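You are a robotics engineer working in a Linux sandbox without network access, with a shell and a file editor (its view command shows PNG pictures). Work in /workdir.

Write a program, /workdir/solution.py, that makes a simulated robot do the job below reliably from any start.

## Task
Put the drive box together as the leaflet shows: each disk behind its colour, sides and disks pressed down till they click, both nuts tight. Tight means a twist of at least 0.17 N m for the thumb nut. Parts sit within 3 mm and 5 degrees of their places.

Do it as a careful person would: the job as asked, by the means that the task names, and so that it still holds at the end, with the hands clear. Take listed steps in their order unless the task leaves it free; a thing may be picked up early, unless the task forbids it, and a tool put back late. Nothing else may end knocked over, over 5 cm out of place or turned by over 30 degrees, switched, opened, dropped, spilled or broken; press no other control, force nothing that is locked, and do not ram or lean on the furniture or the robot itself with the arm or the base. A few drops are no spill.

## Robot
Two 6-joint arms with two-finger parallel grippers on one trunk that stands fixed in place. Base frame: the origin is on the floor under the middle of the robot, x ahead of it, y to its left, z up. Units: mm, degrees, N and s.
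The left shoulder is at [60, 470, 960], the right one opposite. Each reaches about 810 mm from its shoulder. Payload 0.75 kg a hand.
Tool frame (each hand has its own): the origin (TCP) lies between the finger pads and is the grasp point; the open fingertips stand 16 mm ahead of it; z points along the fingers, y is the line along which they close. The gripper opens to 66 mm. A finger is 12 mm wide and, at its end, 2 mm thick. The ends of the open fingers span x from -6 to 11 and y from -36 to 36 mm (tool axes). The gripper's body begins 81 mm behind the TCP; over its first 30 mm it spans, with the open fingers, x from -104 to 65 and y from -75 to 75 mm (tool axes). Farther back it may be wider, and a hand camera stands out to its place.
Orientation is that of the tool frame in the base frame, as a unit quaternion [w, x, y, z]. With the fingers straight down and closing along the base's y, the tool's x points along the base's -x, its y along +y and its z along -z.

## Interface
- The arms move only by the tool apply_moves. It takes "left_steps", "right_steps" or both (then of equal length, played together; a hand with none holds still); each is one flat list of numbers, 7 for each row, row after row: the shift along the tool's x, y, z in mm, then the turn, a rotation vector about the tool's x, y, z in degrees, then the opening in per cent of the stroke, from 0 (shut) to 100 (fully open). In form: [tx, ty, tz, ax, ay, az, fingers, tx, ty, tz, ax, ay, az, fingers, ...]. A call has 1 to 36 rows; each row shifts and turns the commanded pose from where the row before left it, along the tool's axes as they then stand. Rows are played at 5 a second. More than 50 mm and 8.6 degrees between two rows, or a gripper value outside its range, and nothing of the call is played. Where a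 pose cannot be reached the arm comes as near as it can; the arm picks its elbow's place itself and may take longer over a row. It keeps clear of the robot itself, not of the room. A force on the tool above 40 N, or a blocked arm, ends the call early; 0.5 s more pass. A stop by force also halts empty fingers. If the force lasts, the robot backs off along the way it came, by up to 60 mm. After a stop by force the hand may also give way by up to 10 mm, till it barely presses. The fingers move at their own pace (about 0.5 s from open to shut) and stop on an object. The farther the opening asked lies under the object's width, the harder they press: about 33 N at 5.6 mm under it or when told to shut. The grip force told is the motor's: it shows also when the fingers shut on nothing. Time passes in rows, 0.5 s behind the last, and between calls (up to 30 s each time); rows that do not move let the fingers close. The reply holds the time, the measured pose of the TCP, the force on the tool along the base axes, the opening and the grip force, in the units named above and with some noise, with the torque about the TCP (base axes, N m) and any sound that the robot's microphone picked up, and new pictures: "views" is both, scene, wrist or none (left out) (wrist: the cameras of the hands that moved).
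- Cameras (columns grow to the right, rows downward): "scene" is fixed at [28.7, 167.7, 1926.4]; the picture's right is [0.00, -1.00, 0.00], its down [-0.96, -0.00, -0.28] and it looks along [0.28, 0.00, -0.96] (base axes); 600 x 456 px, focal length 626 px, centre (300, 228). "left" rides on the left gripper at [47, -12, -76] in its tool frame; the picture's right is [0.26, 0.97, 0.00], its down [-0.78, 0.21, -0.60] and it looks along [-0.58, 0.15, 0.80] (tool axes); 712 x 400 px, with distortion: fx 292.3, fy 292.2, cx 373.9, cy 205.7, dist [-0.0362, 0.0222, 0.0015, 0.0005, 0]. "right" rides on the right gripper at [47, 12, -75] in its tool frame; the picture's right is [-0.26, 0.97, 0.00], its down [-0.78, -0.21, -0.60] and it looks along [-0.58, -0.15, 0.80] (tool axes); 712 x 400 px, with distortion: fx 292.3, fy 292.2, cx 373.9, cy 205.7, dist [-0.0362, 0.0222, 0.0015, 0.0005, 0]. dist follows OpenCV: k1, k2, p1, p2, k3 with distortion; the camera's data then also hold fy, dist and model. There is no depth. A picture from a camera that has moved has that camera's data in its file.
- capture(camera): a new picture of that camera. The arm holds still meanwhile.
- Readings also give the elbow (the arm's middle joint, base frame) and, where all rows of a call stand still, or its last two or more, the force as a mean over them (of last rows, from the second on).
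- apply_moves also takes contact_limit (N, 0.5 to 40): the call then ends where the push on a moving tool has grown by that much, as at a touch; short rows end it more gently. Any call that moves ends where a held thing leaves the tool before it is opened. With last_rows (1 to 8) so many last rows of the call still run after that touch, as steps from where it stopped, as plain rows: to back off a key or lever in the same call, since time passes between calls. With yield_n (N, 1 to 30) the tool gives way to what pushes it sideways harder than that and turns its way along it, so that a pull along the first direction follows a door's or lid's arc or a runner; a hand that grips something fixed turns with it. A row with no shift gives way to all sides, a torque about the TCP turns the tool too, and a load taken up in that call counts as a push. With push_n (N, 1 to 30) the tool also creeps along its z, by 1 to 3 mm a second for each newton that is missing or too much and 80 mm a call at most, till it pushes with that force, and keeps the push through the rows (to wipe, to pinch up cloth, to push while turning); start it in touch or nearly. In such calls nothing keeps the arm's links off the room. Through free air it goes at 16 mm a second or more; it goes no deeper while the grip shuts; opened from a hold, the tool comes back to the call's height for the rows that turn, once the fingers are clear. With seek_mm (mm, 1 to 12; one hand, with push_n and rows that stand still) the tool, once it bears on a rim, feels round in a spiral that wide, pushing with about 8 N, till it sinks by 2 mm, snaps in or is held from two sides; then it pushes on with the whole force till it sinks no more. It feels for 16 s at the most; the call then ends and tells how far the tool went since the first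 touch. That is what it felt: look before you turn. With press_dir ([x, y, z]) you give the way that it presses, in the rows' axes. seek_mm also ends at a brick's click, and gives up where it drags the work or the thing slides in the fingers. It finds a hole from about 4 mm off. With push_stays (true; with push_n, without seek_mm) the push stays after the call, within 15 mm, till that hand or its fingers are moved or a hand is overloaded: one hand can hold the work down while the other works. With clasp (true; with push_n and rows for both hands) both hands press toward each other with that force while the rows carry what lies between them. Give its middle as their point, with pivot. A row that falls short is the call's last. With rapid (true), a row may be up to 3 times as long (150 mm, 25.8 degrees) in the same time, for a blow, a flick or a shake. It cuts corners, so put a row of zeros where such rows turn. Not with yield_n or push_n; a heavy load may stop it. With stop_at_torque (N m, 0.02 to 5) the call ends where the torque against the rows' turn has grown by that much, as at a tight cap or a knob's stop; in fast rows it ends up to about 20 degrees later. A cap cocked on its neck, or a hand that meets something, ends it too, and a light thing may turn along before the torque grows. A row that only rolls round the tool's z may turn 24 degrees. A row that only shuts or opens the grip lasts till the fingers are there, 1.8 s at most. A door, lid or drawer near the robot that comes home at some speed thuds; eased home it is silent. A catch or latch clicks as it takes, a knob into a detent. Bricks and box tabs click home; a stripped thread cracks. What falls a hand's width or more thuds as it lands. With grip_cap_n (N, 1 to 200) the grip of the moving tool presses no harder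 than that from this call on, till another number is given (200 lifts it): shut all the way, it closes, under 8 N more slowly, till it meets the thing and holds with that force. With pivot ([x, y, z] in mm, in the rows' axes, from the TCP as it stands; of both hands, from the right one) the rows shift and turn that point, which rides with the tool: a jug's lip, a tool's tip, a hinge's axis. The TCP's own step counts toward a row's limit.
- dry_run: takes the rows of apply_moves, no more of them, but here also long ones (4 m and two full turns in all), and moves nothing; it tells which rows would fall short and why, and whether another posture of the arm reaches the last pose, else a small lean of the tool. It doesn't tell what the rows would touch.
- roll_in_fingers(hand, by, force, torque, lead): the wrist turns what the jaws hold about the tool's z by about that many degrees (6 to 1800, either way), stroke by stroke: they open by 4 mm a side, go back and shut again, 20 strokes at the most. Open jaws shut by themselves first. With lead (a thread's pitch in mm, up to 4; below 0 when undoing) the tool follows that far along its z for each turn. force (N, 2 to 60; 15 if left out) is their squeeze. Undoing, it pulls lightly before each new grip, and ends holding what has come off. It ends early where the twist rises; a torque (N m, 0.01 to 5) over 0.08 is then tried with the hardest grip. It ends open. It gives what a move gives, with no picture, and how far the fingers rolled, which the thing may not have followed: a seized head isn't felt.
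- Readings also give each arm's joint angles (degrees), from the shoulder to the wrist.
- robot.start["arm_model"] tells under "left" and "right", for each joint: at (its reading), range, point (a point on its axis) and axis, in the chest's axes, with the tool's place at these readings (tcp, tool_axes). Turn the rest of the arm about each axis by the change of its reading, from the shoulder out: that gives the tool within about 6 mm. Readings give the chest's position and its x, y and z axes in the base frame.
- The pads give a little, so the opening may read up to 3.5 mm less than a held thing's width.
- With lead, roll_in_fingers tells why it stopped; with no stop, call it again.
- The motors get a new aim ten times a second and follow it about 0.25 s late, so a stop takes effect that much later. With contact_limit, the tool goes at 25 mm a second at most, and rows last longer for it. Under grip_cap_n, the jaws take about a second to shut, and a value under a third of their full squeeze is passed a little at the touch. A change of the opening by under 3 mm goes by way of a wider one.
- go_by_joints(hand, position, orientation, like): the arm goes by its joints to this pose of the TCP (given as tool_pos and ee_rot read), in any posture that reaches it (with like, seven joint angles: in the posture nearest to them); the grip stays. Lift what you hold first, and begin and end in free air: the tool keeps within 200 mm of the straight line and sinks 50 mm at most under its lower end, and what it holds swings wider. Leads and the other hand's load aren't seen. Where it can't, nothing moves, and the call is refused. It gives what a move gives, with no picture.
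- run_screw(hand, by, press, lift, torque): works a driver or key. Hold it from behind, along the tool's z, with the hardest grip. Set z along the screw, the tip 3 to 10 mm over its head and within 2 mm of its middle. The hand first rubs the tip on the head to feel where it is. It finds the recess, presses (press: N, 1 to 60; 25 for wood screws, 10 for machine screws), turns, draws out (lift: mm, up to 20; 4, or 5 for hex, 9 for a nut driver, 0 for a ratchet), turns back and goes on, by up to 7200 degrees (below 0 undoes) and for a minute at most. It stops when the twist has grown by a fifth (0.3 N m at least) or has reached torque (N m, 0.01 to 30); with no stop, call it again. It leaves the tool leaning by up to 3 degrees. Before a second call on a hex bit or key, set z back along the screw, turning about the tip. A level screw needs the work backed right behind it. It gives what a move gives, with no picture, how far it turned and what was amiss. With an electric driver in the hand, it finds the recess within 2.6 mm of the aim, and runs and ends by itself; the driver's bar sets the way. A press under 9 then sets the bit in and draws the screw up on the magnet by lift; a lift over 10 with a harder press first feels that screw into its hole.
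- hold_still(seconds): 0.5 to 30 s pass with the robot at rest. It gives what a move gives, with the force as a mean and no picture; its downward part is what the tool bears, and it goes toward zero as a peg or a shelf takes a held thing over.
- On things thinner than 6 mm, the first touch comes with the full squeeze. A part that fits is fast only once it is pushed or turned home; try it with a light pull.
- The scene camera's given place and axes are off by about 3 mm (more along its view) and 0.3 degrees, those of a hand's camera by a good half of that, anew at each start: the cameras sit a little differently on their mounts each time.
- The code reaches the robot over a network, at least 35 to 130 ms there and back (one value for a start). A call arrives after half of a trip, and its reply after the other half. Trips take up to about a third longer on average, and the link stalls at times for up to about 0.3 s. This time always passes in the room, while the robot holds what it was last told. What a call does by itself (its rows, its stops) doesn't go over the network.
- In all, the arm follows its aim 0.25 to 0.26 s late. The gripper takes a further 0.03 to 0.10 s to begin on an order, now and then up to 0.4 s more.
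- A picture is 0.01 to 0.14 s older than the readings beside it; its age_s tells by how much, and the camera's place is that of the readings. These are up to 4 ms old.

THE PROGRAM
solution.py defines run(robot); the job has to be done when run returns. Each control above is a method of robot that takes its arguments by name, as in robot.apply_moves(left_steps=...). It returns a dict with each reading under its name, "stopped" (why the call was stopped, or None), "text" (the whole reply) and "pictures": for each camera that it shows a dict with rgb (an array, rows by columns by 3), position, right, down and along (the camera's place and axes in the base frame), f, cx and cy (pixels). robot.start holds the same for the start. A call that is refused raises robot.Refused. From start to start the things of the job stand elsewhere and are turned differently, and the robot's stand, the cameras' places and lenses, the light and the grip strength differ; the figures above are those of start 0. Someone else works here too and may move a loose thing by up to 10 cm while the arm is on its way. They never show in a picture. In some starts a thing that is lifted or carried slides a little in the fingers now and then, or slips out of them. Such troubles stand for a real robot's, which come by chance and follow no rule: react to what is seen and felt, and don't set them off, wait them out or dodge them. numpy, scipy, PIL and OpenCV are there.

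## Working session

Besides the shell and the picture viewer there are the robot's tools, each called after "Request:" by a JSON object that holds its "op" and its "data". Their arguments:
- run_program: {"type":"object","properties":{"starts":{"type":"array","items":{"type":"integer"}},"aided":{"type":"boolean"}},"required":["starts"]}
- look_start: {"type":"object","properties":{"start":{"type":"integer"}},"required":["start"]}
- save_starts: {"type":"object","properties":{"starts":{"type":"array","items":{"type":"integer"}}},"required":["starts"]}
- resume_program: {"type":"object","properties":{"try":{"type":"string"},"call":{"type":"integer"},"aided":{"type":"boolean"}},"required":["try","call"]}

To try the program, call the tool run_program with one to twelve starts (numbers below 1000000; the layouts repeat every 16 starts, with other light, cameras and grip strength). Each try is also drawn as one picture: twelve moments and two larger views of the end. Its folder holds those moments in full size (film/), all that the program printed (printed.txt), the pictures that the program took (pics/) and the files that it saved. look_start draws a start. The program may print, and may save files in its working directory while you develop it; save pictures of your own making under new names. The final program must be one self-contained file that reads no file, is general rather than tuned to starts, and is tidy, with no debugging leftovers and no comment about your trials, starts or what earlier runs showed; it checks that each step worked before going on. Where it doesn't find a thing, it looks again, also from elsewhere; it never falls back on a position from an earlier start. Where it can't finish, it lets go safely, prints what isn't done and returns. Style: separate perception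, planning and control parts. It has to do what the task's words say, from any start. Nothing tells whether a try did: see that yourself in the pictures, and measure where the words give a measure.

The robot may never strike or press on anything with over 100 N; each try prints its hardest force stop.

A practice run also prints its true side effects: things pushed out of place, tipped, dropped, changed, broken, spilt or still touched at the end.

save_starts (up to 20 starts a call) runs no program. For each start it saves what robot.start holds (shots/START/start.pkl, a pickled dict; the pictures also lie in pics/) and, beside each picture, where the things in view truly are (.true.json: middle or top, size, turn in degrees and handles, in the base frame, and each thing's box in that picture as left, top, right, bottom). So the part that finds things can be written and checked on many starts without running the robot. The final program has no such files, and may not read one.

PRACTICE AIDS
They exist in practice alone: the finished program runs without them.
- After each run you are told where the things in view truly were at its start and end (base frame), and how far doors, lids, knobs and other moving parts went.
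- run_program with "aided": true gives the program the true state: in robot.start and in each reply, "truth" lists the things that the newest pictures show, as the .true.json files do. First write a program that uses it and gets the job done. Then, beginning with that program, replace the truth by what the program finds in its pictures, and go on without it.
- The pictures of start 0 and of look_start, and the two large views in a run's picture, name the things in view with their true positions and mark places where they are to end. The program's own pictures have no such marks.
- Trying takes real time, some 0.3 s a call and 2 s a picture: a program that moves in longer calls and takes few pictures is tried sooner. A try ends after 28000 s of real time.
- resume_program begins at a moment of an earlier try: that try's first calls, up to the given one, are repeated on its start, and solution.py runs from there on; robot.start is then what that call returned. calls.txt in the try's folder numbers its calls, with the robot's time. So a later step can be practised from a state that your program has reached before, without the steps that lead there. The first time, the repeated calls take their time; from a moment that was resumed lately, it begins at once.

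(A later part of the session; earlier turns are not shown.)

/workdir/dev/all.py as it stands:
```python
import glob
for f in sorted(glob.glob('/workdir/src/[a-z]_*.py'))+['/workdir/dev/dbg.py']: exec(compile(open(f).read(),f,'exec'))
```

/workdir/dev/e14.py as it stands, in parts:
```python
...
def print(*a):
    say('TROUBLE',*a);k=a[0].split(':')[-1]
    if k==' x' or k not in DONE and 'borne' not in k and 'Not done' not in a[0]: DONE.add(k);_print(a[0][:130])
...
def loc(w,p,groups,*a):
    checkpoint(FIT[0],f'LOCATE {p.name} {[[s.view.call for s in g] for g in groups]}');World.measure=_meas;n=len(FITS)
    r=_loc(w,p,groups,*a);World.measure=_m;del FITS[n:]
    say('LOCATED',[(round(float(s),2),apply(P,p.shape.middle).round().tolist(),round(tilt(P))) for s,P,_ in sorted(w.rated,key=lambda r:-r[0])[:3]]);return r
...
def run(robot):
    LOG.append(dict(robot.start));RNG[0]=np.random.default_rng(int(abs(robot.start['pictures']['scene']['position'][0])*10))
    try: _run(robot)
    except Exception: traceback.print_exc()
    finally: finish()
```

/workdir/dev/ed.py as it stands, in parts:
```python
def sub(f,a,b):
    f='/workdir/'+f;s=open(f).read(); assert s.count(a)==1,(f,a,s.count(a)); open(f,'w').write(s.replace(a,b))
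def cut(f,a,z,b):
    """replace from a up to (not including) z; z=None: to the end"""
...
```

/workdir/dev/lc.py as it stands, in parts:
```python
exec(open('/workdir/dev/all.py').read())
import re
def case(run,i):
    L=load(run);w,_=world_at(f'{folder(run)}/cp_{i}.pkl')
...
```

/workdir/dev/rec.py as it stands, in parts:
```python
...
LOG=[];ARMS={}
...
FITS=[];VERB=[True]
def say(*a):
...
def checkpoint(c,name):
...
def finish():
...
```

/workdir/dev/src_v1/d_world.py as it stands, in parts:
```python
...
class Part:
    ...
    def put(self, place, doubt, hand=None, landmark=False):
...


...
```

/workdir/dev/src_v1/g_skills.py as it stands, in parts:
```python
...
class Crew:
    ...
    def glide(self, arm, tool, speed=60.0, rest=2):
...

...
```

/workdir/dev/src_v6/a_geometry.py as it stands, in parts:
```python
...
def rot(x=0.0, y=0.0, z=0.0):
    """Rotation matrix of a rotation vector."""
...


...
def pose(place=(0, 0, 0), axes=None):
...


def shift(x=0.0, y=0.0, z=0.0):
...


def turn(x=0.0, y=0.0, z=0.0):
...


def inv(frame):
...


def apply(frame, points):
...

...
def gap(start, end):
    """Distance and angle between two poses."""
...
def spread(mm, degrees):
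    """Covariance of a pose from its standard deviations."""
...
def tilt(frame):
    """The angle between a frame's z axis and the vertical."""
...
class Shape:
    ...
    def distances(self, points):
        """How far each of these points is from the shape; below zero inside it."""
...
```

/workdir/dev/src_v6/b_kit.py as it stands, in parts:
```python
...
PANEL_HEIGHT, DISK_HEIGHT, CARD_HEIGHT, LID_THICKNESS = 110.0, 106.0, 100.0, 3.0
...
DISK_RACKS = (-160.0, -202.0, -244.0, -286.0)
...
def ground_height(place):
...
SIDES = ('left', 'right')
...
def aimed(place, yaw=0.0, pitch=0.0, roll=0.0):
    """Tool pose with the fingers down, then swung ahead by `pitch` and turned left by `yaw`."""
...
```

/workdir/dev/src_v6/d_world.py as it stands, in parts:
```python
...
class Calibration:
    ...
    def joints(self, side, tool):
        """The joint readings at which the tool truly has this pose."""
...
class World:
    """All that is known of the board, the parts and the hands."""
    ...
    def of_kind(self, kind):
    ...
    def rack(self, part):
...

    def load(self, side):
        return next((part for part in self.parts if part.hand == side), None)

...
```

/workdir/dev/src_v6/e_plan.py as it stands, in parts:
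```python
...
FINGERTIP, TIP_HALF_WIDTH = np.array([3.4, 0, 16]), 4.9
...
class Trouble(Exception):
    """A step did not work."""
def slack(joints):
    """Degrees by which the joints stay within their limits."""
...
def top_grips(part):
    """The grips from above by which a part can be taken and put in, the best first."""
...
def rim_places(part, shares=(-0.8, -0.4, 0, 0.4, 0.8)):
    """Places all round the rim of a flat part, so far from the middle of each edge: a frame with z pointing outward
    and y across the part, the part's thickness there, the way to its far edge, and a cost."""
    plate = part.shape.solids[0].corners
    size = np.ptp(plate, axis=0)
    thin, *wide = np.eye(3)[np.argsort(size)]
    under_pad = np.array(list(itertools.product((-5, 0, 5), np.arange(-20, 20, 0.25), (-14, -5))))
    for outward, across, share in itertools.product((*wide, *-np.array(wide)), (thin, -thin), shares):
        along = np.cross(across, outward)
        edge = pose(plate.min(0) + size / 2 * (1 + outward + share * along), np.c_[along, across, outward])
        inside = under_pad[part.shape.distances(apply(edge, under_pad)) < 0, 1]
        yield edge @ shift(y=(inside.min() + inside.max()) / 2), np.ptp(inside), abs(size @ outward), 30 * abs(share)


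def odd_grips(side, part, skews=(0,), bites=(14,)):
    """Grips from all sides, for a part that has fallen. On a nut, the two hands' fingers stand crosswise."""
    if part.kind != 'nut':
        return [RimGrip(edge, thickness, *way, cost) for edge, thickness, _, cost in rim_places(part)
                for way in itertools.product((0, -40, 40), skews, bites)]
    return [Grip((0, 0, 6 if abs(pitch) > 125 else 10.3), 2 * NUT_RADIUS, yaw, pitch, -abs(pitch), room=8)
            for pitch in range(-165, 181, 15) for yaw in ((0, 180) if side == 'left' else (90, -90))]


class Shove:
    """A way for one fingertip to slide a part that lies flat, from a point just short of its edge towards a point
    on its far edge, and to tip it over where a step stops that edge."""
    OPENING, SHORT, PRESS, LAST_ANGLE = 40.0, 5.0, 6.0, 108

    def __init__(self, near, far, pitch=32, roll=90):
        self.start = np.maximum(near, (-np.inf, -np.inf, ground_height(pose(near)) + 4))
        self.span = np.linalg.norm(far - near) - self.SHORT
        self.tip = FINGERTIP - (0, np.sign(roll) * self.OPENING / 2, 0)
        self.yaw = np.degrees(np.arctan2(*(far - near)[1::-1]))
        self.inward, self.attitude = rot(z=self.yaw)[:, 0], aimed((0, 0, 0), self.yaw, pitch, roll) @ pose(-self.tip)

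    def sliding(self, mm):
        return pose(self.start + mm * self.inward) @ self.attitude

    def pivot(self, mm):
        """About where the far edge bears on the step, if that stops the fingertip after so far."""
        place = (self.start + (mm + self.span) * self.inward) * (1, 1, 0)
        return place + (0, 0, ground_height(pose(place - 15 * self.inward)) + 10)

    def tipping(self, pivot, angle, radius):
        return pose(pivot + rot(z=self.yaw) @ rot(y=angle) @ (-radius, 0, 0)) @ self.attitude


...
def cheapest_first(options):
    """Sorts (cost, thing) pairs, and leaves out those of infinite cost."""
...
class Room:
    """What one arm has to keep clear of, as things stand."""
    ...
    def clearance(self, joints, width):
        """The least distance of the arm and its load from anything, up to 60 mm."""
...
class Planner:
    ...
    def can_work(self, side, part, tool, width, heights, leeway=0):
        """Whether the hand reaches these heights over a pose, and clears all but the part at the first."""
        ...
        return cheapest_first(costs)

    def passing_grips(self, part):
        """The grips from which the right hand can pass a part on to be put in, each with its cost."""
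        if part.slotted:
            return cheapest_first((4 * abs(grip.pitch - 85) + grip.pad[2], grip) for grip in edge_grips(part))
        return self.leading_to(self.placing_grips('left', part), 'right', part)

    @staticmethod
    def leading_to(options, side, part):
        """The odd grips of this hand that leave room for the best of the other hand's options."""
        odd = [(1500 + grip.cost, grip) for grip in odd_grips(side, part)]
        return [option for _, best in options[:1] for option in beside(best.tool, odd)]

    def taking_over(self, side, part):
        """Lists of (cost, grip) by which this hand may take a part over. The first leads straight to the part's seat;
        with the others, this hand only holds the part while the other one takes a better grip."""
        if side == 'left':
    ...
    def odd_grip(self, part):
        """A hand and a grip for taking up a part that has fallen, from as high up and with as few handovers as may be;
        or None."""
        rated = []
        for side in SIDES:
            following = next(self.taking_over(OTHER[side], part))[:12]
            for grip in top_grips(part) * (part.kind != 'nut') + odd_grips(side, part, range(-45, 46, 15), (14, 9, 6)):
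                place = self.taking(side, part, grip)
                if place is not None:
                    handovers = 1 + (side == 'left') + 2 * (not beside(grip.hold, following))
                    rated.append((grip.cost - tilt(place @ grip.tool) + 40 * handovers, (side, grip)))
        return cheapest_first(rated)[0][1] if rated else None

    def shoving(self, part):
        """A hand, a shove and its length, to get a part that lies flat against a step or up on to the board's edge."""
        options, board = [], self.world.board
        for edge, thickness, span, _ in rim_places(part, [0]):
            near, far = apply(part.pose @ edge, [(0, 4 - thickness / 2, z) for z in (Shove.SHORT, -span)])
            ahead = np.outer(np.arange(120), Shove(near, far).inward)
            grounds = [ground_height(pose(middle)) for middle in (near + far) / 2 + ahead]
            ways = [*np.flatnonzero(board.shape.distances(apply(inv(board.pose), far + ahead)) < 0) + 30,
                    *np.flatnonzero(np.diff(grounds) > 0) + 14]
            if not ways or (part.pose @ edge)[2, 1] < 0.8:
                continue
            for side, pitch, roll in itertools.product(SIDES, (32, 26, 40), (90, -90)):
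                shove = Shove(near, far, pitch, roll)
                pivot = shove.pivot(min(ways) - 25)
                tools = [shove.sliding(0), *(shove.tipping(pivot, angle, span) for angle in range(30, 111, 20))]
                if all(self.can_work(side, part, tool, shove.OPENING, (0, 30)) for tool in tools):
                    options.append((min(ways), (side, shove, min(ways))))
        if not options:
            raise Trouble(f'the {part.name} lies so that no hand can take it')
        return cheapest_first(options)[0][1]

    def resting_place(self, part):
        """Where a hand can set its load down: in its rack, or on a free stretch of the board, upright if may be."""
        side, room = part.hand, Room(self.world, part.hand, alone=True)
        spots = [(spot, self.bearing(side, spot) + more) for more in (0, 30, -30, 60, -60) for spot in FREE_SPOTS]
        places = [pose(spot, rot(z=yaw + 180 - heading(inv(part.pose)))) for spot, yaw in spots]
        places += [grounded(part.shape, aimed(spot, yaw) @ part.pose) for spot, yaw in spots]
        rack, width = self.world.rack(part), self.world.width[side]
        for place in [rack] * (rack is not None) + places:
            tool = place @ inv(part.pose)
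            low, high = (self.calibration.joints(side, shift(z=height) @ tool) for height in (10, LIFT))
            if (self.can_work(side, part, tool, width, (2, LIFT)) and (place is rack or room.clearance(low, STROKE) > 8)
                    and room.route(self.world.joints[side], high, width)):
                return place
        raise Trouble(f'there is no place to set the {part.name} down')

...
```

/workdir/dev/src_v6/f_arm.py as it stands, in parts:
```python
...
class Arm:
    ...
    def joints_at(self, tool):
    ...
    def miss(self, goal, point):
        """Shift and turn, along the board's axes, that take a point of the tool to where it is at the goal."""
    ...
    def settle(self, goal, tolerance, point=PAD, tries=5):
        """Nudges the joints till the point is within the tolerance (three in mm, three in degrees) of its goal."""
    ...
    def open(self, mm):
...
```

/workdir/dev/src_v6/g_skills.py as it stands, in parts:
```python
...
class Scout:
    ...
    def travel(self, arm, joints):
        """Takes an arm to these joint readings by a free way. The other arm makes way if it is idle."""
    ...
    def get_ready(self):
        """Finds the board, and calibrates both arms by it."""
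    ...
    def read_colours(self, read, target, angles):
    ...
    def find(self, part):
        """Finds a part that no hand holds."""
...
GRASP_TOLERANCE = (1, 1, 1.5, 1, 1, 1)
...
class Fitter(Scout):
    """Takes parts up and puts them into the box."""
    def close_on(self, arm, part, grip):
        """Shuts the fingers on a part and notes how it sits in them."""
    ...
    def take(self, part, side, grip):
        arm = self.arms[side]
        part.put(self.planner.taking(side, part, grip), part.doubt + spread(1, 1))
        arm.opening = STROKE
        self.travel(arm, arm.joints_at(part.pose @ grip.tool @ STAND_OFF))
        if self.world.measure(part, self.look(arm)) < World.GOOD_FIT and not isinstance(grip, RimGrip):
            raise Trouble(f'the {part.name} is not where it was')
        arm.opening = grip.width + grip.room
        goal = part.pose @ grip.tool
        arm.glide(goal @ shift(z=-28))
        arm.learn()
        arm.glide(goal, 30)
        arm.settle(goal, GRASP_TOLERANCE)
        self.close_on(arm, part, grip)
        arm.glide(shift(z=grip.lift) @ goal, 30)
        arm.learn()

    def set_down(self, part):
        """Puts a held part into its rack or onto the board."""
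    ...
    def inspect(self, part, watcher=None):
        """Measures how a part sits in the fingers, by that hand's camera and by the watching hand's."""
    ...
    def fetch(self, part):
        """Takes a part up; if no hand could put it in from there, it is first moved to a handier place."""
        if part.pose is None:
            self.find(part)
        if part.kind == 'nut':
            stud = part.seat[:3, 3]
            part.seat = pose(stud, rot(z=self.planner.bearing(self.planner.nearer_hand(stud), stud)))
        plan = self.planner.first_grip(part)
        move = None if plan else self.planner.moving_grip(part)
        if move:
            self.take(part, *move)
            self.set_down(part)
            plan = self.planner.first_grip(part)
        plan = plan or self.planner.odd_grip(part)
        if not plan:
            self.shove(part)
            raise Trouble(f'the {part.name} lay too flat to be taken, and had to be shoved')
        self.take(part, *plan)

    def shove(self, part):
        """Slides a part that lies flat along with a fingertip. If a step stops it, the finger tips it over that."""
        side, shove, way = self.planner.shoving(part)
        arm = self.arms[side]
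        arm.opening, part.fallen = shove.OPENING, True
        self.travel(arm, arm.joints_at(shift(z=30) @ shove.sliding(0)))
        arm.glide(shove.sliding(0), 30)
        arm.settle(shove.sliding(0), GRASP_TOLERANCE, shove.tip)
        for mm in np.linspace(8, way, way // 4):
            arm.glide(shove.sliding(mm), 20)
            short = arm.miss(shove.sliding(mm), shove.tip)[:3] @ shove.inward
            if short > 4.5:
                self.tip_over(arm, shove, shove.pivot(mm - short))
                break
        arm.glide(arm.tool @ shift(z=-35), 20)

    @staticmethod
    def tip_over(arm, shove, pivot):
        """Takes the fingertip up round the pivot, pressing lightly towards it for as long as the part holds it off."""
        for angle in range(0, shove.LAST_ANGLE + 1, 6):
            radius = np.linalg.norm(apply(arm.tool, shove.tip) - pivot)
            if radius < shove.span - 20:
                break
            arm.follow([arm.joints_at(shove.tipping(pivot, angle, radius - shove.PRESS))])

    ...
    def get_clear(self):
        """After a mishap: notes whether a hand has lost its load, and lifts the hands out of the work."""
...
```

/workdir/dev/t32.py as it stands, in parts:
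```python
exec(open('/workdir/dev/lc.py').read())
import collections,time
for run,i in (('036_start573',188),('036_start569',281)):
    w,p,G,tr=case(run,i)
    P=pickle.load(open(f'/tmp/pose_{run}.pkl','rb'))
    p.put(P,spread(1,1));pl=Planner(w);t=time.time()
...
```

```bash
cd /workdir; python3 - <<'E'
exec(open('/workdir/dev/ed.py').read())
f='src/e_plan.py'
sub(f,"    plate = part.shape.solids[0].corners\n","    plate = (part.shape if part.kind == 'disk' else part.shape.solids[0]).corners\n")
sub(f,"def odd_grips(side, part, skews=(0,), bites=(14,)):","def odd_grips(side, part, pitches=(0, -40, 40), skews=(0,), bites=(14,)):")
sub(f,"itertools.product((0, -40, 40), skews, bites)","itertools.product(pitches, skews, bites)")
sub(f,"""            for grip in top_grips(part) * (part.kind != 'nut') + odd_grips(side, part, range(-45, 46, 15), (14, 9, 6)):
""","""            grips = odd_grips(side, part, (0, -40, 40, -60, 60), range(-45, 46, 15), (14, 9, 6))
            for grip in top_grips(part) * (part.kind != 'nut') + grips:
""")
cut(f,"class Shove:","    def sliding(self, mm):",'''class Shove:
    """A way for one fingertip to move a part that no hand can take, from a point just short of its edge towards a
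    point on its far edge. A part that lies flat slides till a step stops that edge; then it is tipped over it."""
    OPENING, SHORT, PRESS = 40.0, 5.0, 6.0
    STEEP, LAST_ANGLE = 40, 108

    def __init__(self, near, far, swing=0, pitch=32, roll=90):
        self.start, self.far = np.maximum(near, (-np.inf, -np.inf, ground_height(pose(near)) + 4)), far
        self.span = np.linalg.norm(far - near) - self.SHORT
        rise = np.degrees(np.arcsin((near - far)[2] / np.linalg.norm(far - near)))
        self.steep = rise > self.STEEP
        self.first_angle = rise * self.steep
        self.tip = FINGERTIP - (0, np.sign(roll) * self.OPENING / 2, 0)
        self.yaw = np.degrees(np.arctan2(*(far - near)[1::-1]))
        self.inward = rot(z=self.yaw)[:, 0]
        self.attitude = aimed((0, 0, 0), self.yaw + swing, pitch, roll) @ pose(-self.tip)

''')
sub(f,'''        """About where the far edge bears on the step, if that stops the fingertip after so far."""
''','''        """About where the far edge bears, if the fingertip is stopped after so far."""
        if self.steep:
            return self.far
''')
cut(f,"    def shoving(self, part):","    def resting_place(",'''    def sliding_way(self, near, far):
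        """How far a part with these points on its edges has to be shoved to meet a step or to ride up on to the
        board's edge; None if there is neither."""
        shove, board = Shove(near, far), self.world.board
        ahead = np.outer(np.arange(120), shove.inward)
        grounds = [ground_height(pose(middle)) for middle in (near + far) / 2 + ahead]
        return min([*np.flatnonzero(board.shape.distances(apply(inv(board.pose), far + ahead)) < 0) + 30,
                    *np.flatnonzero(np.diff(grounds) > 0) + 14], default=None)

    def shoving(self, part):
        """A hand, a shove and the length of its slide, to get a fallen part into another position."""
        options = []
        for edge, thickness, span, _ in rim_places(part, [0]):
            near, far = apply(part.pose @ edge, [(0, 4 - thickness / 2, z) for z in (Shove.SHORT, -span)])
            flat = (part.pose @ edge)[2, 1] > 0.8
            way = 0 if Shove(near, far).steep else self.sliding_way(near, far) if flat else None
            if way is None:
                continue
            for side, swing, pitch, roll in itertools.product(SIDES, (0, 20, -20), (32, 26, 40), (90, -90)):
                shove = Shove(near, far, swing, pitch, roll)
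                angles = np.linspace(shove.first_angle + 30, shove.LAST_ANGLE, 5)
                tools = [shove.sliding(0), *(shove.tipping(shove.pivot(way - 25), angle, span) for angle in angles)]
                if all(self.can_work(side, part, tool, shove.OPENING, (0, 30)) for tool in tools):
                    options.append((way + 2 * abs(swing), (side, shove, way)))
        if not options:
            raise Trouble(f'the {part.name} lies so that no hand can take it')
        return cheapest_first(options)[0][1]

''')
f='src/g_skills.py'
sub(f,"""        self.close_on(arm, part, grip)
        arm.glide(shift(z=grip.lift) @ goal, 30)
""","""        leans = self.world.leans_in_rack(part)
        self.close_on(arm, part, grip)
        if leans:
            goal = self.world.rack(part) @ inv(part.pose)
            arm.glide(goal, 20)
        arm.glide(shift(z=grip.lift) @ goal, 30)
""")
sub(f,"lay too flat to be taken, and had to be shoved","could not be taken as it lay, and had to be shoved")
cut(f,"    def shove(self, part):","    @staticmethod\n    def tip_over",'''    def shove(self, part):
        """Pushes a fallen part along with a fingertip, and tips it over where its far edge is stopped."""
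        side, shove, way = self.planner.shoving(part)
        arm = self.arms[side]
        arm.opening, part.fallen = shove.OPENING, True
        self.travel(arm, arm.joints_at(shift(z=30) @ shove.sliding(0)))
        arm.glide(shove.sliding(0), 30)
        arm.settle(shove.sliding(0), GRASP_TOLERANCE, shove.tip)
        slid = 0 if shove.steep else self.slide_along(arm, shove, way)
        if slid is not None:
            self.tip_over(arm, shove, shove.pivot(slid))
        arm.glide(arm.tool @ shift(z=-35), 20)

    @staticmethod
    def slide_along(arm, shove, way):
        """Tells after how many millimetres the fingertip is stopped; None if it goes the whole way."""
        for mm in np.linspace(8, way, way // 4):
            arm.glide(shove.sliding(mm), 20)
            short = arm.miss(shove.sliding(mm), shove.tip)[:3] @ shove.inward
            if short > 4.5:
                return mm - short
        return None

''')
sub(f,"        for angle in range(0, shove.LAST_ANGLE + 1, 6):","        for angle in (shove.first_angle, *np.arange(shove.first_angle, shove.LAST_ANGLE + 1, 6)):")
f='src/d_world.py'
sub(f,"    def load(self, side):",'''    def leans_in_rack(self, part):
        """Whether a disk or card stands so askew in its rack that it would jam if it were lifted as it is."""
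        mm, degrees = gap(part.pose, self.rack(part)) if part.slotted else (0, 0)
        return mm < 4 and 2 < degrees < 12

    def load(self, side):''')
E
cat > dev/t33.py <<'E'
exec(open('/workdir/dev/lc.py').read())
import time
for run,i in (('036_start573',188),('036_start569',281)):
    w,p,G,tr=case(run,i)
    P=pickle.load(open(f'/tmp/pose_{run}.pkl','rb'))
    p.put(P,spread(1,1));pl=Planner(w);t=time.time()
    r=pl.odd_grip(p)
    print(run,r and (r[0],r[1].pad,r[1].cost,r[1].width,r[1].room),time.time()-t)
    side,s,way=pl.shoving(p);print(side,way,s.start.round(),s.far.round(),s.steep,s.first_angle,s.yaw,s.attitude[:3,2].round(2),time.time()-t)
E
python3 dev/t33.py
```

```text
036_start573 None 6.834342956542969Traceback (most recent call last):
  File "/workdir/dev/t33.py", line 9, in <module>
    side,s,way=pl.shoving(p);print(side,way,s.start.round(),s.far.round(),s.steep,s.first_angle,s.yaw,s.attitude[:3,2].round(2),time.time()-t)
               ~~~~~~~~~~^^^
  File "/workdir/src/e_plan.py", line 416, in shoving
    raise Trouble(f'the {part.name} lies so that no hand can take it')
Trouble: the red disk lies so that no hand can take it
```

```bash
cd /workdir; cat > dev/t34.py <<'E'
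exec(open('/workdir/dev/lc.py').read())
for run,i in (('036_start573',188),('036_start569',281)):
  w,part,G,tr=case(run,i)
  P=pickle.load(open(f'/tmp/pose_{run}.pkl','rb'))
  part.put(P,spread(1,1));self=Planner(w);board=w.board
  for edge, thickness, span, _ in rim_places(part, [0]):
    near, far = apply(part.pose @ edge, [(0, 4 - thickness / 2, z) for z in (Shove.SHORT, -span)])
    flat = (part.pose @ edge)[2, 1] > 0.8
    way = 0 if Shove(near, far).steep else self.sliding_way(near, far) if flat else None
    if way is None: continue
    print(near.round(),far.round(),way)
    for side, swing,pitch, roll in itertools.product(['left' if way==0 else 'right'],(0,20,-20), (32,40), (90, -90)):
        shove = Shove(near, far, swing,pitch, roll)
        angles = np.linspace(shove.first_angle + 30, shove.LAST_ANGLE, 5)
        tools = [shove.sliding(0), *(shove.tipping(shove.pivot(way - 25), angle, span) for angle in angles)]
        room=Room(w,side,ignore=part,alone=True)
        print('  ',swing,pitch,roll,[(round(min(slack(w.calibration.joints(side,t)),slack(w.calibration.joints(side,shift(z=30)@t)))),round(room.clearance(w.calibration.joints(side,t),40))) for t in tools[::2]+tools[-1:]])
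E
python3 dev/t34.py
```

```text
[  86. -202.  116.] [  79. -245.   20.] 0
   0 32 90 [(-15, 7), (-15, 17), (-15, 19), (-15, 20)]
   0 32 -90 [(-15, 8), (-15, 15), (-15, 17), (-15, 18)]
   0 40 90 [(-15, 7), (-15, 21), (-15, 22), (-15, 21)]
   0 40 -90 [(-15, 7), (-15, 19), (-15, 20), (-15, 20)]
   20 32 90 [(-6, 8), (-15, 25), (-15, 20), (-15, 17)]
   20 32 -90 [(-15, 8), (-15, 24), (-15, 21), (-15, 18)]
   20 40 90 [(13, 8), (-15, 21), (-15, 12), (-15, 9)]
   20 40 -90 [(12, 8), (-15, 23), (-15, 15), (-15, 12)]
   -20 32 90 [(-15, 4), (-15, 13), (-15, 11), (-15, 9)]
   -20 32 -90 [(-15, 3), (-15, 17), (-15, 10), (-15, 7)]
   -20 40 90 [(-15, 6), (-15, 12), (-15, 13), (-15, 12)]
   -20 40 -90 [(-15, 5), (-15, 15), (-15, 10), (-15, 7)]
[  86. -200.  115.] [  79. -244.   20.] 0
   0 32 90 [(-15, 6), (-15, 16), (-15, 18), (-15, 19)]
   0 32 -90 [(-15, 9), (-15, 14), (-15, 16), (-15, 17)]
   0 40 90 [(-15, 6), (-15, 20), (-15, 21), (-15, 20)]
   0 40 -90 [(-15, 6), (-15, 18), (-15, 19), (-15, 20)]
   20 32 90 [(-4, 7), (-15, 25), (-15, 20), (-15, 17)]
   20 32 -90 [(-15, 7), (-15, 24), (-15, 21), (-15, 18)]
   20 40 90 [(13, 7), (-15, 22), (-15, 13), (-15, 10)]
   20 40 -90 [(12, 7), (-15, 23), (-15, 16), (-15, 12)]
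   -20 32 90 [(-15, 3), (-15, 12), (-15, 11), (-15, 10)]
   -20 32 -90 [(-15, 2), (-15, 17), (-15, 10), (-15, 7)]
   -20 40 90 [(-15, 5), (-15, 11), (-15, 13), (-15, 13)]
   -20 40 -90 [(-15, 4), (-15, 14), (-15, 10), (-15, 8)]
[  55. -406.   -9.] [  58. -302.   10.] 28
   0 32 90 [(21, -33), (29, 50), (26, 50), (22, 29)]
   0 32 -90 [(-1, 3), (-11, 40), (1, 45), (5, 29)]
   0 40 90 [(20, -36), (30, 48), (27, 50), (24, 33)]
   0 40 -90 [(10, 2), (-6, 38), (-10, 45), (-6, 33)]
   20 32 90 [(16, -35), (23, 25), (18, 37), (13, 30)]
   20 32 -90 [(10, -12), (-2, 34), (-12, 40), (-10, 30)]
   20 40 90 [(14, -44), (22, 18), (18, 26), (14, 26)]
   20 40 -90 [(15, -18), (4, 28), (-6, 34), (-14, 31)]
   -20 32 90 [(13, -10), (22, 54), (25, 39), (26, 30)]
   -20 32 -90 [(-13, 3), (8, 52), (22, 39), (25, 30)]
   -20 40 90 [(13, -8), (18, 50), (18, 41), (17, 33)]
   -20 40 -90 [(5, 3), (-9, 56), (6, 38), (12, 33)]
```

```bash
cd /workdir; python3 - <<'E'
exec(open('/workdir/dev/ed.py').read())
f='src/e_plan.py'
sub(f,"""            for side, swing, pitch, roll in itertools.product(SIDES, (0, 20, -20), (32, 26, 40), (90, -90)):
                shove = Shove(near, far, swing, pitch, roll)
                angles = np.linspace(shove.first_angle + 30, shove.LAST_ANGLE, 5)
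""","""            for side, swing, pitch, roll in itertools.product(SIDES, range(-45, 46, 15), (32, 26, 40, 50), (90, -90)):
                shove = Shove(near, far, swing, pitch, roll)
                angles = np.linspace(max(shove.first_angle, 30), shove.LAST_ANGLE, 5)
""")
sub(f,"options.append((way + 2 * abs(swing), (side, shove, way)))","options.append((way + abs(swing) + abs(pitch - 32), (side, shove, way)))")
E
python3 dev/t33.py
cat > dev/e18.py <<'E'

_loc=World.locate;FIT=[None]
def loc(w,p,groups,*a):
    checkpoint(FIT[0],f'LOCATE {p.name} {[[s.view.call for s in g] for g in groups]}');World.measure=_meas;n=len(FITS)
    r=_loc(w,p,groups,*a);World.measure=_m;del FITS[n:]
    say('LOCATED',[(round(float(s),2),apply(P,p.shape.middle).round().tolist(),round(tilt(P))) for s,P,_ in sorted(w.rated,key=lambda r:-r[0])[:3]]);return r
World.locate=loc
_take=Fitter.take;QUIET=[1]
def where(p): return apply(p.pose,p.shape.middle).round().astype(int).tolist(),round(tilt(p.pose))
def take(c,p,side,grip):
    say('TAKE')
    if not QUIET[0]: print(' take',len(LOG),side[0],type(grip).__name__,round(grip.cost),*where(p))
    _take(c,p,side,grip)
Fitter.take=take
_shove=Fitter.shove
def shove(c,p): print(' shove',len(LOG),*where(p));_shove(c,p)
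Fitter.shove=shove
def run(robot):
    LOG.append(dict(robot.start));rng=np.random.default_rng(int(abs(robot.start['pictures']['scene']['position'][0])*10))
    try:
        c=FIT[0]=Fitter(robot);c.get_ready()
        c.read_colours(c.world.read_disks, (80, np.mean(DISK_RACKS), DISK_HEIGHT), ((0, 10), (30, 25), (-20, 0)))
        for n in rng.permutation(4)[:3]:
            p=c.world.of_kind('disk')[n];QUIET[0]=1;c.fetch(p);QUIET[0]=0;a=c.arms[p.hand];dy=rng.choice([-1,1])*rng.uniform(1.5,5)
            a.glide(shift(rng.normal()*2,dy,45)@p.rack@turn(x=rng.normal()*2,z=rng.normal()*2)@inv(p.pose));print('DROP',n,round(dy,1))
            a.opening=24;a.glide(shift(z=30)@a.tool,rest=3)
            for k in range(4):
                try:
                    c.get_clear()
                    if not p.hand: c.find(p);c.fetch(p)
                    print(' OK',round(c.inspect(p),2));break
                except Trouble as t:
                    if 'shoved' not in str(t): print(' ',len(LOG),str(t)[:90])
                    if 'no hand' in str(t) or 'nowhere' in str(t): return
            else: return
            try:
                if c.planner.resting_place(p)[0,3]<50: return
            except Trouble: return
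            c.set_down(p);p.fallen=False;c.find(p)
            if gap(p.pose,p.rack)[0]>5: return
    except Exception: traceback.print_exc()
    finally: finish()
E
sh dev/mk.sh e18
```

```text
036_start573 None 5.932849884033203
left 0 [  86. -202.  116.] [  79. -245.   20.] True 65.10617899225662 -99.71300390533158 [ 0.07 -0.76 -0.64] 6.67323899269104
036_start569 None 3.1210763454437256
right 28 [  55. -406.   -8.] [  58. -302.   10.] False -0.0 87.87439943967894 [ 0.23  0.37 -0.9 ] 3.426151990890503
```

Request:
{"op": "run_program", "data": {"starts": [600,601,602,603,604,605,609,613], "aided": true}}

```text
start 600: the program ran to its end; ended at 200 s after 95 calls; force stops 0; side effects: store disk3 is still touched; picture: runs/037_start600/film.png
truly, at the start (base frame, mm): backplane board middle [400.0, 175.0, 764.0], turned -90.0 degrees; fan cassette middle [480.0, -111.0, 802.0], turned -90.0 degrees; dust filter middle [480.0, -51.0, 802.0], turned -90.0 degrees; controller card middle [480.0, 3.0, 802.0], turned -90.0 degrees; drive box lid middle [522.0, 543.0, 760.0], turned -75.0 degrees; front side panel middle [515.0, 377.0, 807.0], turned 0.0 degrees; rear side panel middle [515.0, 328.0, 807.0], turned 0.0 degrees; red disk drive middle [600.0, -69.0, 805.0], turned -90.0 degrees; yellow disk drive middle [600.0, 15.0, 805.0], turned -90.0 degrees; green disk drive middle [600.0, -111.0, 805.0], turned -90.0 degrees; blue disk drive middle [600.0, -27.0, 805.0], turned -90.0 degrees; thumb nut middle [390.0, 0.0, 760.0], turned -90.0 degrees; thumb nut middle [383.0, -84.0, 760.0], turned 16.0 degrees; drive box base middle [520.0, 175.0, 821.0], turned -90.0 degrees; blue job board middle [505.0, 175.0, 762.0], turned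 -90.0 degrees
truly, at the end (base frame, mm): backplane board middle [400.0, 175.0, 764.0], turned -90.0 degrees; fan cassette middle [480.0, -111.0, 802.0], turned -90.0 degrees; dust filter middle [480.0, -48.0, 802.0], turned -90.0 degrees; controller card middle [480.0, 3.0, 802.0], turned -90.0 degrees; drive box lid middle [522.0, 543.0, 760.0], turned -75.0 degrees; front side panel middle [515.0, 377.0, 807.0], turned 0.0 degrees; rear side panel middle [515.0, 328.0, 807.0], turned 0.0 degrees; red disk drive middle [600.0, -71.0, 805.0], turned -90.0 degrees; yellow disk drive middle [600.0, 15.0, 805.0], turned -90.0 degrees; green disk drive middle [600.0, -111.0, 805.0], turned -90.0 degrees; blue disk drive middle [600.0, -49.0, 901.0], turned -95.0 degrees; thumb nut middle [390.0, 0.0, 760.0], turned -90.0 degrees; drive box base middle [520.0, 175.0, 821.0], turned -90.0 degrees; blue job board middle [505.0, 175.0, 762.0], turned -90.0 degrees; drive box leaflet middle [814.0, 156.0, 873.0], turned -82.0 degrees; blue staff t-shirt middle [727.0, -316.0, 784.0], its own corners (two of the hem, then the upper outer ends) [[633.0, -323.0, 743.0], [737.0, -297.0, 742.0], [646.0, -444.0, 752.0], [658.0, -256.0, 741.0]], the middle of its top edge [837.0, -347.0, 745.0], 12% lying open
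DROP 1 3.7
 take 86 r RimGrip -60 [80, -221, 63] 24
 OK 0.52

start 601: the program ran to its end; ended at 655 s after 308 calls; force stops 0; side effects: none; picture: runs/037_start601/film.png
truly, at the start (base frame, mm): backplane board middle [350.0, 175.0, 764.0], turned -90.0 degrees; fan cassette middle [430.0, -111.0, 802.0], turned -90.0 degrees; dust filter middle [430.0, -51.0, 802.0], turned -90.0 degrees; controller card middle [430.0, 3.0, 802.0], turned -90.0 degrees; drive box lid middle [434.0, 545.0, 759.0], turned -20.0 degrees; front side panel middle [465.0, 377.0, 807.0], turned 0.0 degrees; rear side panel middle [465.0, 328.0, 807.0], turned 0.0 degrees; red disk drive middle [550.0, -69.0, 805.0], turned -90.0 degrees; yellow disk drive middle [550.0, 15.0, 805.0], turned -90.0 degrees; green disk drive middle [550.0, -111.0, 805.0], turned -90.0 degrees; blue disk drive middle [550.0, -27.0, 805.0], turned -90.0 degrees; thumb nut middle [340.0, 0.0, 760.0], turned -90.0 degrees; thumb nut middle [354.0, -66.0, 760.0], turned 29.0 degrees; drive box base middle [470.0, 175.0, 821.0], turned -90.0 degrees; blue job board middle [455.0, 175.0, 762.0], turned -90.0 degrees
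truly, at the end (base frame, mm): backplane board middle [350.0, 175.0, 764.0], turned -90.0 degrees; dust filter middle [430.0, -51.0, 802.0], turned -90.0 degrees; controller card middle [430.0, 2.0, 802.0], turned -90.0 degrees; drive box lid middle [434.0, 545.0, 759.0], turned -20.0 degrees; front side panel middle [465.0, 377.0, 807.0], turned 0.0 degrees; rear side panel middle [465.0, 327.0, 807.0], turned 0.0 degrees; red disk drive middle [550.0, -69.0, 805.0], turned -90.0 degrees; yellow disk drive middle [572.0, 76.0, 757.0], turned -79.0 degrees; green disk drive middle [550.0, -111.0, 805.0], turned -90.0 degrees; blue disk drive middle [550.0, -27.0, 805.0], turned -90.0 degrees; thumb nut middle [340.0, 0.0, 760.0], turned -90.0 degrees; drive box base middle [470.0, 175.0, 821.0], turned -90.0 degrees; blue job board middle [455.0, 175.0, 762.0], turned -90.0 degrees; drive box leaflet middle [747.0, 146.0, 873.0], turned -91.0 degrees; blue staff t-shirt middle [677.0, -316.0, 784.0], its own corners (two of the hem, then the upper outer ends) [[583.0, -323.0, 743.0], [687.0, -297.0, 742.0], [596.0, -444.0, 752.0], [608.0, -256.0, 741.0]], the middle of its top edge [787.0, -347.0, 745.0], 12% lying open
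DROP 1 -2.1
 take 56 l Grip 50 [80, -202, 56] 0
 OK 0.8
DROP 0 3.9
 take 132 l RimGrip 62 [72, -86, 18] 86
  140 the fingers missed the yellow disk
 take 182 l RimGrip -15 [78, -98, 19] 92
  191 the fingers missed the yellow disk
 shove 235 [98, -89, 5] 90
 shove 293 [100, -96, 5] 90

start 602: the program ran to its end; ended at 196 s after 94 calls; force stops 0; side effects: store disk2 is still touched; picture: runs/037_start602/film.png
truly, at the start (base frame, mm): backplane board middle [350.0, 125.0, 764.0], turned -90.0 degrees; fan cassette middle [430.0, -161.0, 802.0], turned -90.0 degrees; dust filter middle [430.0, -101.0, 802.0], turned -90.0 degrees; controller card middle [430.0, -47.0, 802.0], turned -90.0 degrees; drive box lid middle [482.0, 490.0, 760.0], turned -127.0 degrees; front side panel middle [465.0, 327.0, 807.0], turned 0.0 degrees; rear side panel middle [465.0, 278.0, 807.0], turned 0.0 degrees; red disk drive middle [550.0, -119.0, 805.0], turned -90.0 degrees; yellow disk drive middle [550.0, -35.0, 805.0], turned -90.0 degrees; green disk drive middle [550.0, -161.0, 805.0], turned -90.0 degrees; blue disk drive middle [550.0, -77.0, 805.0], turned -90.0 degrees; thumb nut middle [340.0, -50.0, 760.0], turned -90.0 degrees; thumb nut middle [324.0, -134.0, 760.0], turned 146.0 degrees; drive box base middle [470.0, 125.0, 821.0], turned -90.0 degrees; blue job board middle [455.0, 125.0, 762.0], turned -90.0 degrees
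truly, at the end (base frame, mm): backplane board middle [350.0, 125.0, 764.0], turned -90.0 degrees; fan cassette middle [430.0, -161.0, 802.0], turned -90.0 degrees; dust filter middle [430.0, -101.0, 802.0], turned -90.0 degrees; controller card middle [430.0, -47.0, 802.0], turned -90.0 degrees; drive box lid middle [482.0, 490.0, 760.0], turned -127.0 degrees; front side panel middle [465.0, 327.0, 807.0], turned 0.0 degrees; rear side panel middle [465.0, 278.0, 807.0], turned 0.0 degrees; red disk drive middle [550.0, -119.0, 805.0], turned -90.0 degrees; yellow disk drive middle [550.0, -35.0, 805.0], turned -90.0 degrees; green disk drive middle [555.0, -162.0, 858.0], turned -90.0 degrees; blue disk drive middle [550.0, -77.0, 805.0], turned -90.0 degrees; thumb nut middle [340.0, -50.0, 760.0], turned -90.0 degrees; thumb nut middle [324.0, -134.0, 760.0], turned 146.0 degrees; drive box base middle [470.0, 125.0, 821.0], turned -90.0 degrees; blue job board middle [455.0, 125.0, 762.0], turned -90.0 degrees; blue staff t-shirt middle [677.0, -365.0, 784.0], its own corners (two of the hem, then the upper outer ends) [[583.0, -373.0, 743.0], [687.0, -347.0, 742.0], [596.0, -494.0, 752.0], [608.0, -306.0, 741.0]], the middle of its top edge [787.0, -397.0, 745.0], 12% lying open
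DROP 3 3.1
 take 88 r Grip 60 [87, -286, 62] 15
 OK 1.0

start 603: the program ran to its end; ended at 221 s after 103 calls; force stops 0; side effects: store disk3 is still touched; picture: runs/037_start603/film.png
truly, at the start (base frame, mm): backplane board middle [250.0, 125.0, 764.0], turned -90.0 degrees; fan cassette middle [330.0, -161.0, 802.0], turned -90.0 degrees; dust filter middle [330.0, -101.0, 802.0], turned -90.0 degrees; controller card middle [330.0, -47.0, 802.0], turned -90.0 degrees; drive box lid middle [301.0, 470.0, 762.0], turned -9.0 degrees; front side panel middle [365.0, 327.0, 807.0], turned 0.0 degrees; rear side panel middle [365.0, 278.0, 807.0], turned 0.0 degrees; red disk drive middle [450.0, -119.0, 805.0], turned -90.0 degrees; yellow disk drive middle [450.0, -35.0, 805.0], turned -90.0 degrees; green disk drive middle [450.0, -161.0, 805.0], turned -90.0 degrees; blue disk drive middle [450.0, -77.0, 805.0], turned -90.0 degrees; thumb nut middle [249.0, -66.0, 760.0], turned 61.0 degrees; thumb nut middle [240.0, -120.0, 760.0], turned -90.0 degrees; drive box base middle [370.0, 125.0, 821.0], turned -90.0 degrees; blue job board middle [355.0, 125.0, 762.0], turned -90.0 degrees; blue staff t-shirt middle [577.0, -366.0, 784.0], its own corners (two of the hem, then the upper outer ends) [[483.0, -373.0, 743.0], [587.0, -347.0, 742.0], [496.0, -494.0, 752.0], [508.0, -306.0, 741.0]], the middle of its top edge [687.0, -397.0, 745.0], 12% lying open
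truly, at the end (base frame, mm): backplane board middle [250.0, 125.0, 764.0], turned -90.0 degrees; fan cassette middle [330.0, -161.0, 802.0], turned -90.0 degrees; dust filter middle [330.0, -101.0, 802.0], turned -90.0 degrees; controller card middle [330.0, -47.0, 802.0], turned -90.0 degrees; drive box lid middle [301.0, 470.0, 762.0], turned -9.0 degrees; front side panel middle [365.0, 327.0, 807.0], turned 0.0 degrees; rear side panel middle [365.0, 278.0, 807.0], turned 0.0 degrees; red disk drive middle [450.0, -122.0, 805.0], turned -90.0 degrees; yellow disk drive middle [450.0, -35.0, 805.0], turned -90.0 degrees; green disk drive middle [450.0, -161.0, 805.0], turned -90.0 degrees; blue disk drive middle [449.0, -98.0, 901.0], turned -96.0 degrees; thumb nut middle [249.0, -66.0, 760.0], turned 61.0 degrees; thumb nut middle [240.0, -120.0, 760.0], turned -90.0 degrees; drive box base middle [370.0, 125.0, 821.0], turned -90.0 degrees; blue job board middle [355.0, 125.0, 762.0], turned -90.0 degrees; drive box leaflet middle [657.0, 76.0, 873.0], turned -94.0 degrees
DROP 1 2.3
 take 95 r RimGrip -60 [80, -221, 63] 24
 OK 0.84

start 604: the program ran to its end; ended at 544 s after 269 calls; force stops 0; side effects: none; picture: runs/037_start604/film.png
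truly, at the start (base frame, mm): backplane board middle [300.0, 225.0, 764.0], turned -90.0 degrees; fan cassette middle [380.0, -61.0, 802.0], turned -90.0 degrees; dust filter middle [380.0, -1.0, 802.0], turned -90.0 degrees; controller card middle [380.0, 53.0, 802.0], turned -90.0 degrees; drive box lid middle [440.0, 558.0, 762.0], turned 16.0 degrees; front side panel middle [415.0, 427.0, 807.0], turned 0.0 degrees; rear side panel middle [415.0, 378.0, 807.0], turned 0.0 degrees; red disk drive middle [500.0, -19.0, 805.0], turned -90.0 degrees; yellow disk drive middle [500.0, 65.0, 805.0], turned -90.0 degrees; green disk drive middle [500.0, -61.0, 805.0], turned -90.0 degrees; blue disk drive middle [500.0, 23.0, 805.0], turned -90.0 degrees; thumb nut middle [290.0, 50.0, 760.0], turned -90.0 degrees; thumb nut middle [290.0, -20.0, 760.0], turned -90.0 degrees; drive box base middle [420.0, 225.0, 821.0], turned -90.0 degrees; blue job board middle [405.0, 225.0, 762.0], turned -90.0 degrees; blue staff t-shirt middle [627.0, -266.0, 784.0], its own corners (two of the hem, then the upper outer ends) [[533.0, -273.0, 743.0], [637.0, -247.0, 742.0], [546.0, -394.0, 752.0], [558.0, -206.0, 741.0]], the middle of its top edge [737.0, -297.0, 745.0], 12% lying open
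truly, at the end (base frame, mm): backplane board middle [300.0, 225.0, 764.0], turned -90.0 degrees; fan cassette middle [380.0, -61.0, 802.0], turned -90.0 degrees; dust filter middle [380.0, -1.0, 802.0], turned -90.0 degrees; controller card middle [380.0, 52.0, 802.0], turned -90.0 degrees; drive box lid middle [440.0, 558.0, 762.0], turned 16.0 degrees; front side panel middle [415.0, 427.0, 807.0], turned 0.0 degrees; rear side panel middle [415.0, 377.0, 807.0], turned 0.0 degrees; red disk drive middle [500.0, -19.0, 805.0], turned -90.0 degrees; yellow disk drive middle [504.0, 125.0, 764.0], turned 0.0 degrees; green disk drive middle [500.0, -61.0, 805.0], turned -90.0 degrees; blue disk drive middle [500.0, 23.0, 805.0], turned -90.0 degrees; thumb nut middle [290.0, 50.0, 760.0], turned -90.0 degrees; thumb nut middle [290.0, -20.0, 760.0], turned -90.0 degrees; drive box base middle [420.0, 225.0, 821.0], turned -90.0 degrees; blue job board middle [405.0, 225.0, 762.0], turned -90.0 degrees; drive box leaflet middle [706.0, 223.0, 873.0], turned -89.0 degrees
DROP 0 4.2
 shove 86 [81, -89, 12] 90
 shove 146 [83, -97, 12] 90
 shove 201 [83, -97, 12] 90
 shove 256 [83, -97, 12] 90

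start 605: the program ran to its end; ended at 340 s after 158 calls; force stops 0; side effects: store disk0 is still touched; picture: runs/037_start605/film.png
truly, at the start (base frame, mm): backplane board middle [350.0, 225.0, 764.0], turned -90.0 degrees; fan cassette middle [430.0, -61.0, 802.0], turned -90.0 degrees; dust filter middle [430.0, -1.0, 802.0], turned -90.0 degrees; controller card middle [430.0, 53.0, 802.0], turned -90.0 degrees; drive box lid middle [455.0, 590.0, 760.0], turned 56.0 degrees; front side panel middle [465.0, 427.0, 807.0], turned 0.0 degrees; rear side panel middle [465.0, 378.0, 807.0], turned 0.0 degrees; red disk drive middle [550.0, -19.0, 805.0], turned -90.0 degrees; yellow disk drive middle [550.0, 65.0, 805.0], turned -90.0 degrees; green disk drive middle [550.0, -61.0, 805.0], turned -90.0 degrees; blue disk drive middle [550.0, 23.0, 805.0], turned -90.0 degrees; thumb nut middle [325.0, 66.0, 760.0], turned 6.0 degrees; thumb nut middle [340.0, -20.0, 760.0], turned -90.0 degrees; drive box base middle [470.0, 225.0, 821.0], turned -90.0 degrees; blue job board middle [455.0, 225.0, 762.0], turned -90.0 degrees
truly, at the end (base frame, mm): backplane board middle [350.0, 225.0, 764.0], turned -90.0 degrees; fan cassette middle [430.0, -61.0, 802.0], turned -90.0 degrees; dust filter middle [430.0, 0.0, 802.0], turned -90.0 degrees; controller card middle [430.0, 52.0, 802.0], turned -90.0 degrees; drive box lid middle [455.0, 590.0, 760.0], turned 56.0 degrees; front side panel middle [465.0, 428.0, 807.0], turned 0.0 degrees; rear side panel middle [465.0, 378.0, 807.0], turned 0.0 degrees; red disk drive middle [554.0, 5.0, 887.0], turned -77.0 degrees; yellow disk drive middle [550.0, 65.0, 805.0], turned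 -90.0 degrees; green disk drive middle [550.0, -61.0, 805.0], turned -90.0 degrees; blue disk drive middle [550.0, 25.0, 805.0], turned -90.0 degrees; drive box base middle [470.0, 225.0, 821.0], turned -90.0 degrees; blue job board middle [455.0, 225.0, 762.0], turned -90.0 degrees; blue staff t-shirt middle [677.0, -265.0, 784.0], its own corners (two of the hem, then the upper outer ends) [[583.0, -273.0, 743.0], [687.0, -247.0, 742.0], [596.0, -394.0, 752.0], [608.0, -206.0, 741.0]], the middle of its top edge [787.0, -297.0, 745.0], 12% lying open; drive box leaflet middle [776.0, 236.0, 873.0], turned -88.0 degrees
DROP 2 2.2
 take 91 r RimGrip 0 [80, -228, 64] 19
  103 the fingers missed the red disk
 take 146 r RimGrip -75 [81, -225, 63] 24
 OK 0.96

start 609: the program ran to its end; ended at 534 s after 257 calls; force stops 0; side effects: store disk1 is still touched; picture: runs/037_start609/film.png
truly, at the start (base frame, mm): backplane board middle [300.0, 125.0, 764.0], turned -90.0 degrees; fan cassette middle [380.0, -161.0, 802.0], turned -90.0 degrees; dust filter middle [380.0, -101.0, 802.0], turned -90.0 degrees; controller card middle [380.0, -47.0, 802.0], turned -90.0 degrees; drive box lid middle [498.0, 421.0, 762.0], turned 14.0 degrees; front side panel middle [415.0, 327.0, 807.0], turned 0.0 degrees; rear side panel middle [415.0, 278.0, 807.0], turned 0.0 degrees; red disk drive middle [500.0, -119.0, 805.0], turned -90.0 degrees; yellow disk drive middle [500.0, -35.0, 805.0], turned -90.0 degrees; green disk drive middle [500.0, -161.0, 805.0], turned -90.0 degrees; blue disk drive middle [500.0, -77.0, 805.0], turned -90.0 degrees; thumb nut middle [290.0, -50.0, 760.0], turned -90.0 degrees; thumb nut middle [290.0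, -120.0, 760.0], turned -90.0 degrees; drive box base middle [420.0, 125.0, 821.0], turned -90.0 degrees; blue job board middle [405.0, 125.0, 762.0], turned -90.0 degrees; blue staff t-shirt middle [627.0, -365.0, 784.0], its own corners (two of the hem, then the upper outer ends) [[533.0, -373.0, 743.0], [637.0, -347.0, 742.0], [546.0, -494.0, 752.0], [558.0, -306.0, 741.0]], the middle of its top edge [737.0, -397.0, 745.0], 12% lying open
truly, at the end (base frame, mm): backplane board middle [300.0, 125.0, 764.0], turned -90.0 degrees; fan cassette middle [380.0, -161.0, 802.0], turned -90.0 degrees; dust filter middle [380.0, -101.0, 802.0], turned -90.0 degrees; controller card middle [380.0, -48.0, 802.0], turned -90.0 degrees; drive box lid middle [498.0, 421.0, 762.0], turned 14.0 degrees; front side panel middle [415.0, 327.0, 807.0], turned 0.0 degrees; rear side panel middle [415.0, 278.0, 807.0], turned 0.0 degrees; red disk drive middle [500.0, -119.0, 805.0], turned -90.0 degrees; yellow disk drive middle [500.0, -13.0, 859.0], turned -89.0 degrees; green disk drive middle [500.0, -161.0, 805.0], turned -90.0 degrees; blue disk drive middle [500.0, -77.0, 805.0], turned -90.0 degrees; thumb nut middle [290.0, -50.0, 760.0], turned -90.0 degrees; thumb nut middle [290.0, -120.0, 760.0], turned -90.0 degrees; drive box base middle [420.0, 125.0, 821.0], turned -90.0 degrees; blue job board middle [405.0, 125.0, 762.0], turned -90.0 degrees; drive box leaflet middle [715.0, 106.0, 873.0], turned -100.0 degrees
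DROP 3 -4.3
 take 88 r RimGrip -140 [81, -266, 66] 25
  99 the right arm was stopped: stopped in row 4 (right hand): the held thing left the tool; th
 take 143 r RimGrip -246 [93, -264, 70] 28
 OK 0.79
DROP 1 -4.0
 take 178 r Grip 40 [72, -204, 59] 10
 OK 0.74
DROP 0 -1.6
 take 249 l Grip 0 [80, -136, 62] 30
 OK 0.84

start 613: the program ran to its end; ended at 207 s after 97 calls; force stops 0; side effects: store disk0 is still touched; picture: runs/037_start613/film.png
truly, at the start (base frame, mm): backplane board middle [400.0, 125.0, 764.0], turned -90.0 degrees; fan cassette middle [480.0, -161.0, 802.0], turned -90.0 degrees; dust filter middle [480.0, -101.0, 802.0], turned -90.0 degrees; controller card middle [480.0, -47.0, 802.0], turned -90.0 degrees; drive box lid middle [536.0, 484.0, 761.0], turned 57.0 degrees; front side panel middle [515.0, 327.0, 807.0], turned 0.0 degrees; rear side panel middle [515.0, 278.0, 807.0], turned 0.0 degrees; red disk drive middle [600.0, -119.0, 805.0], turned -90.0 degrees; yellow disk drive middle [600.0, -35.0, 805.0], turned -90.0 degrees; green disk drive middle [600.0, -161.0, 805.0], turned -90.0 degrees; blue disk drive middle [600.0, -77.0, 805.0], turned -90.0 degrees; thumb nut middle [390.0, -50.0, 760.0], turned -90.0 degrees; thumb nut middle [406.0, -117.0, 760.0], turned -175.0 degrees; drive box base middle [520.0, 125.0, 821.0], turned -90.0 degrees; blue job board middle [505.0, 125.0, 762.0], turned -90.0 degrees
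truly, at the end (base frame, mm): backplane board middle [400.0, 125.0, 764.0], turned -90.0 degrees; fan cassette middle [480.0, -161.0, 802.0], turned -90.0 degrees; dust filter middle [480.0, -101.0, 802.0], turned -90.0 degrees; controller card middle [480.0, -47.0, 802.0], turned -90.0 degrees; drive box lid middle [536.0, 484.0, 761.0], turned 57.0 degrees; front side panel middle [515.0, 327.0, 807.0], turned 0.0 degrees; rear side panel middle [515.0, 278.0, 807.0], turned 0.0 degrees; red disk drive middle [600.0, -100.0, 899.0], turned -85.0 degrees; yellow disk drive middle [600.0, -35.0, 805.0], turned -90.0 degrees; green disk drive middle [600.0, -161.0, 805.0], turned -90.0 degrees; blue disk drive middle [600.0, -77.0, 805.0], turned -90.0 degrees; thumb nut middle [390.0, -50.0, 760.0], turned -90.0 degrees; thumb nut middle [406.0, -117.0, 760.0], turned -175.0 degrees; drive box base middle [520.0, 125.0, 821.0], turned -90.0 degrees; blue job board middle [505.0, 125.0, 762.0], turned -90.0 degrees; blue staff t-shirt middle [727.0, -365.0, 784.0], its own corners (two of the hem, then the upper outer ends) [[633.0, -373.0, 743.0], [737.0, -347.0, 742.0], [646.0, -494.0, 752.0], [658.0, -306.0, 741.0]], the middle of its top edge [837.0, -397.0, 745.0], 12% lying open
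DROP 2 4.4
 take 87 r RimGrip -60 [80, -225, 64] 24
 OK 0.87
```

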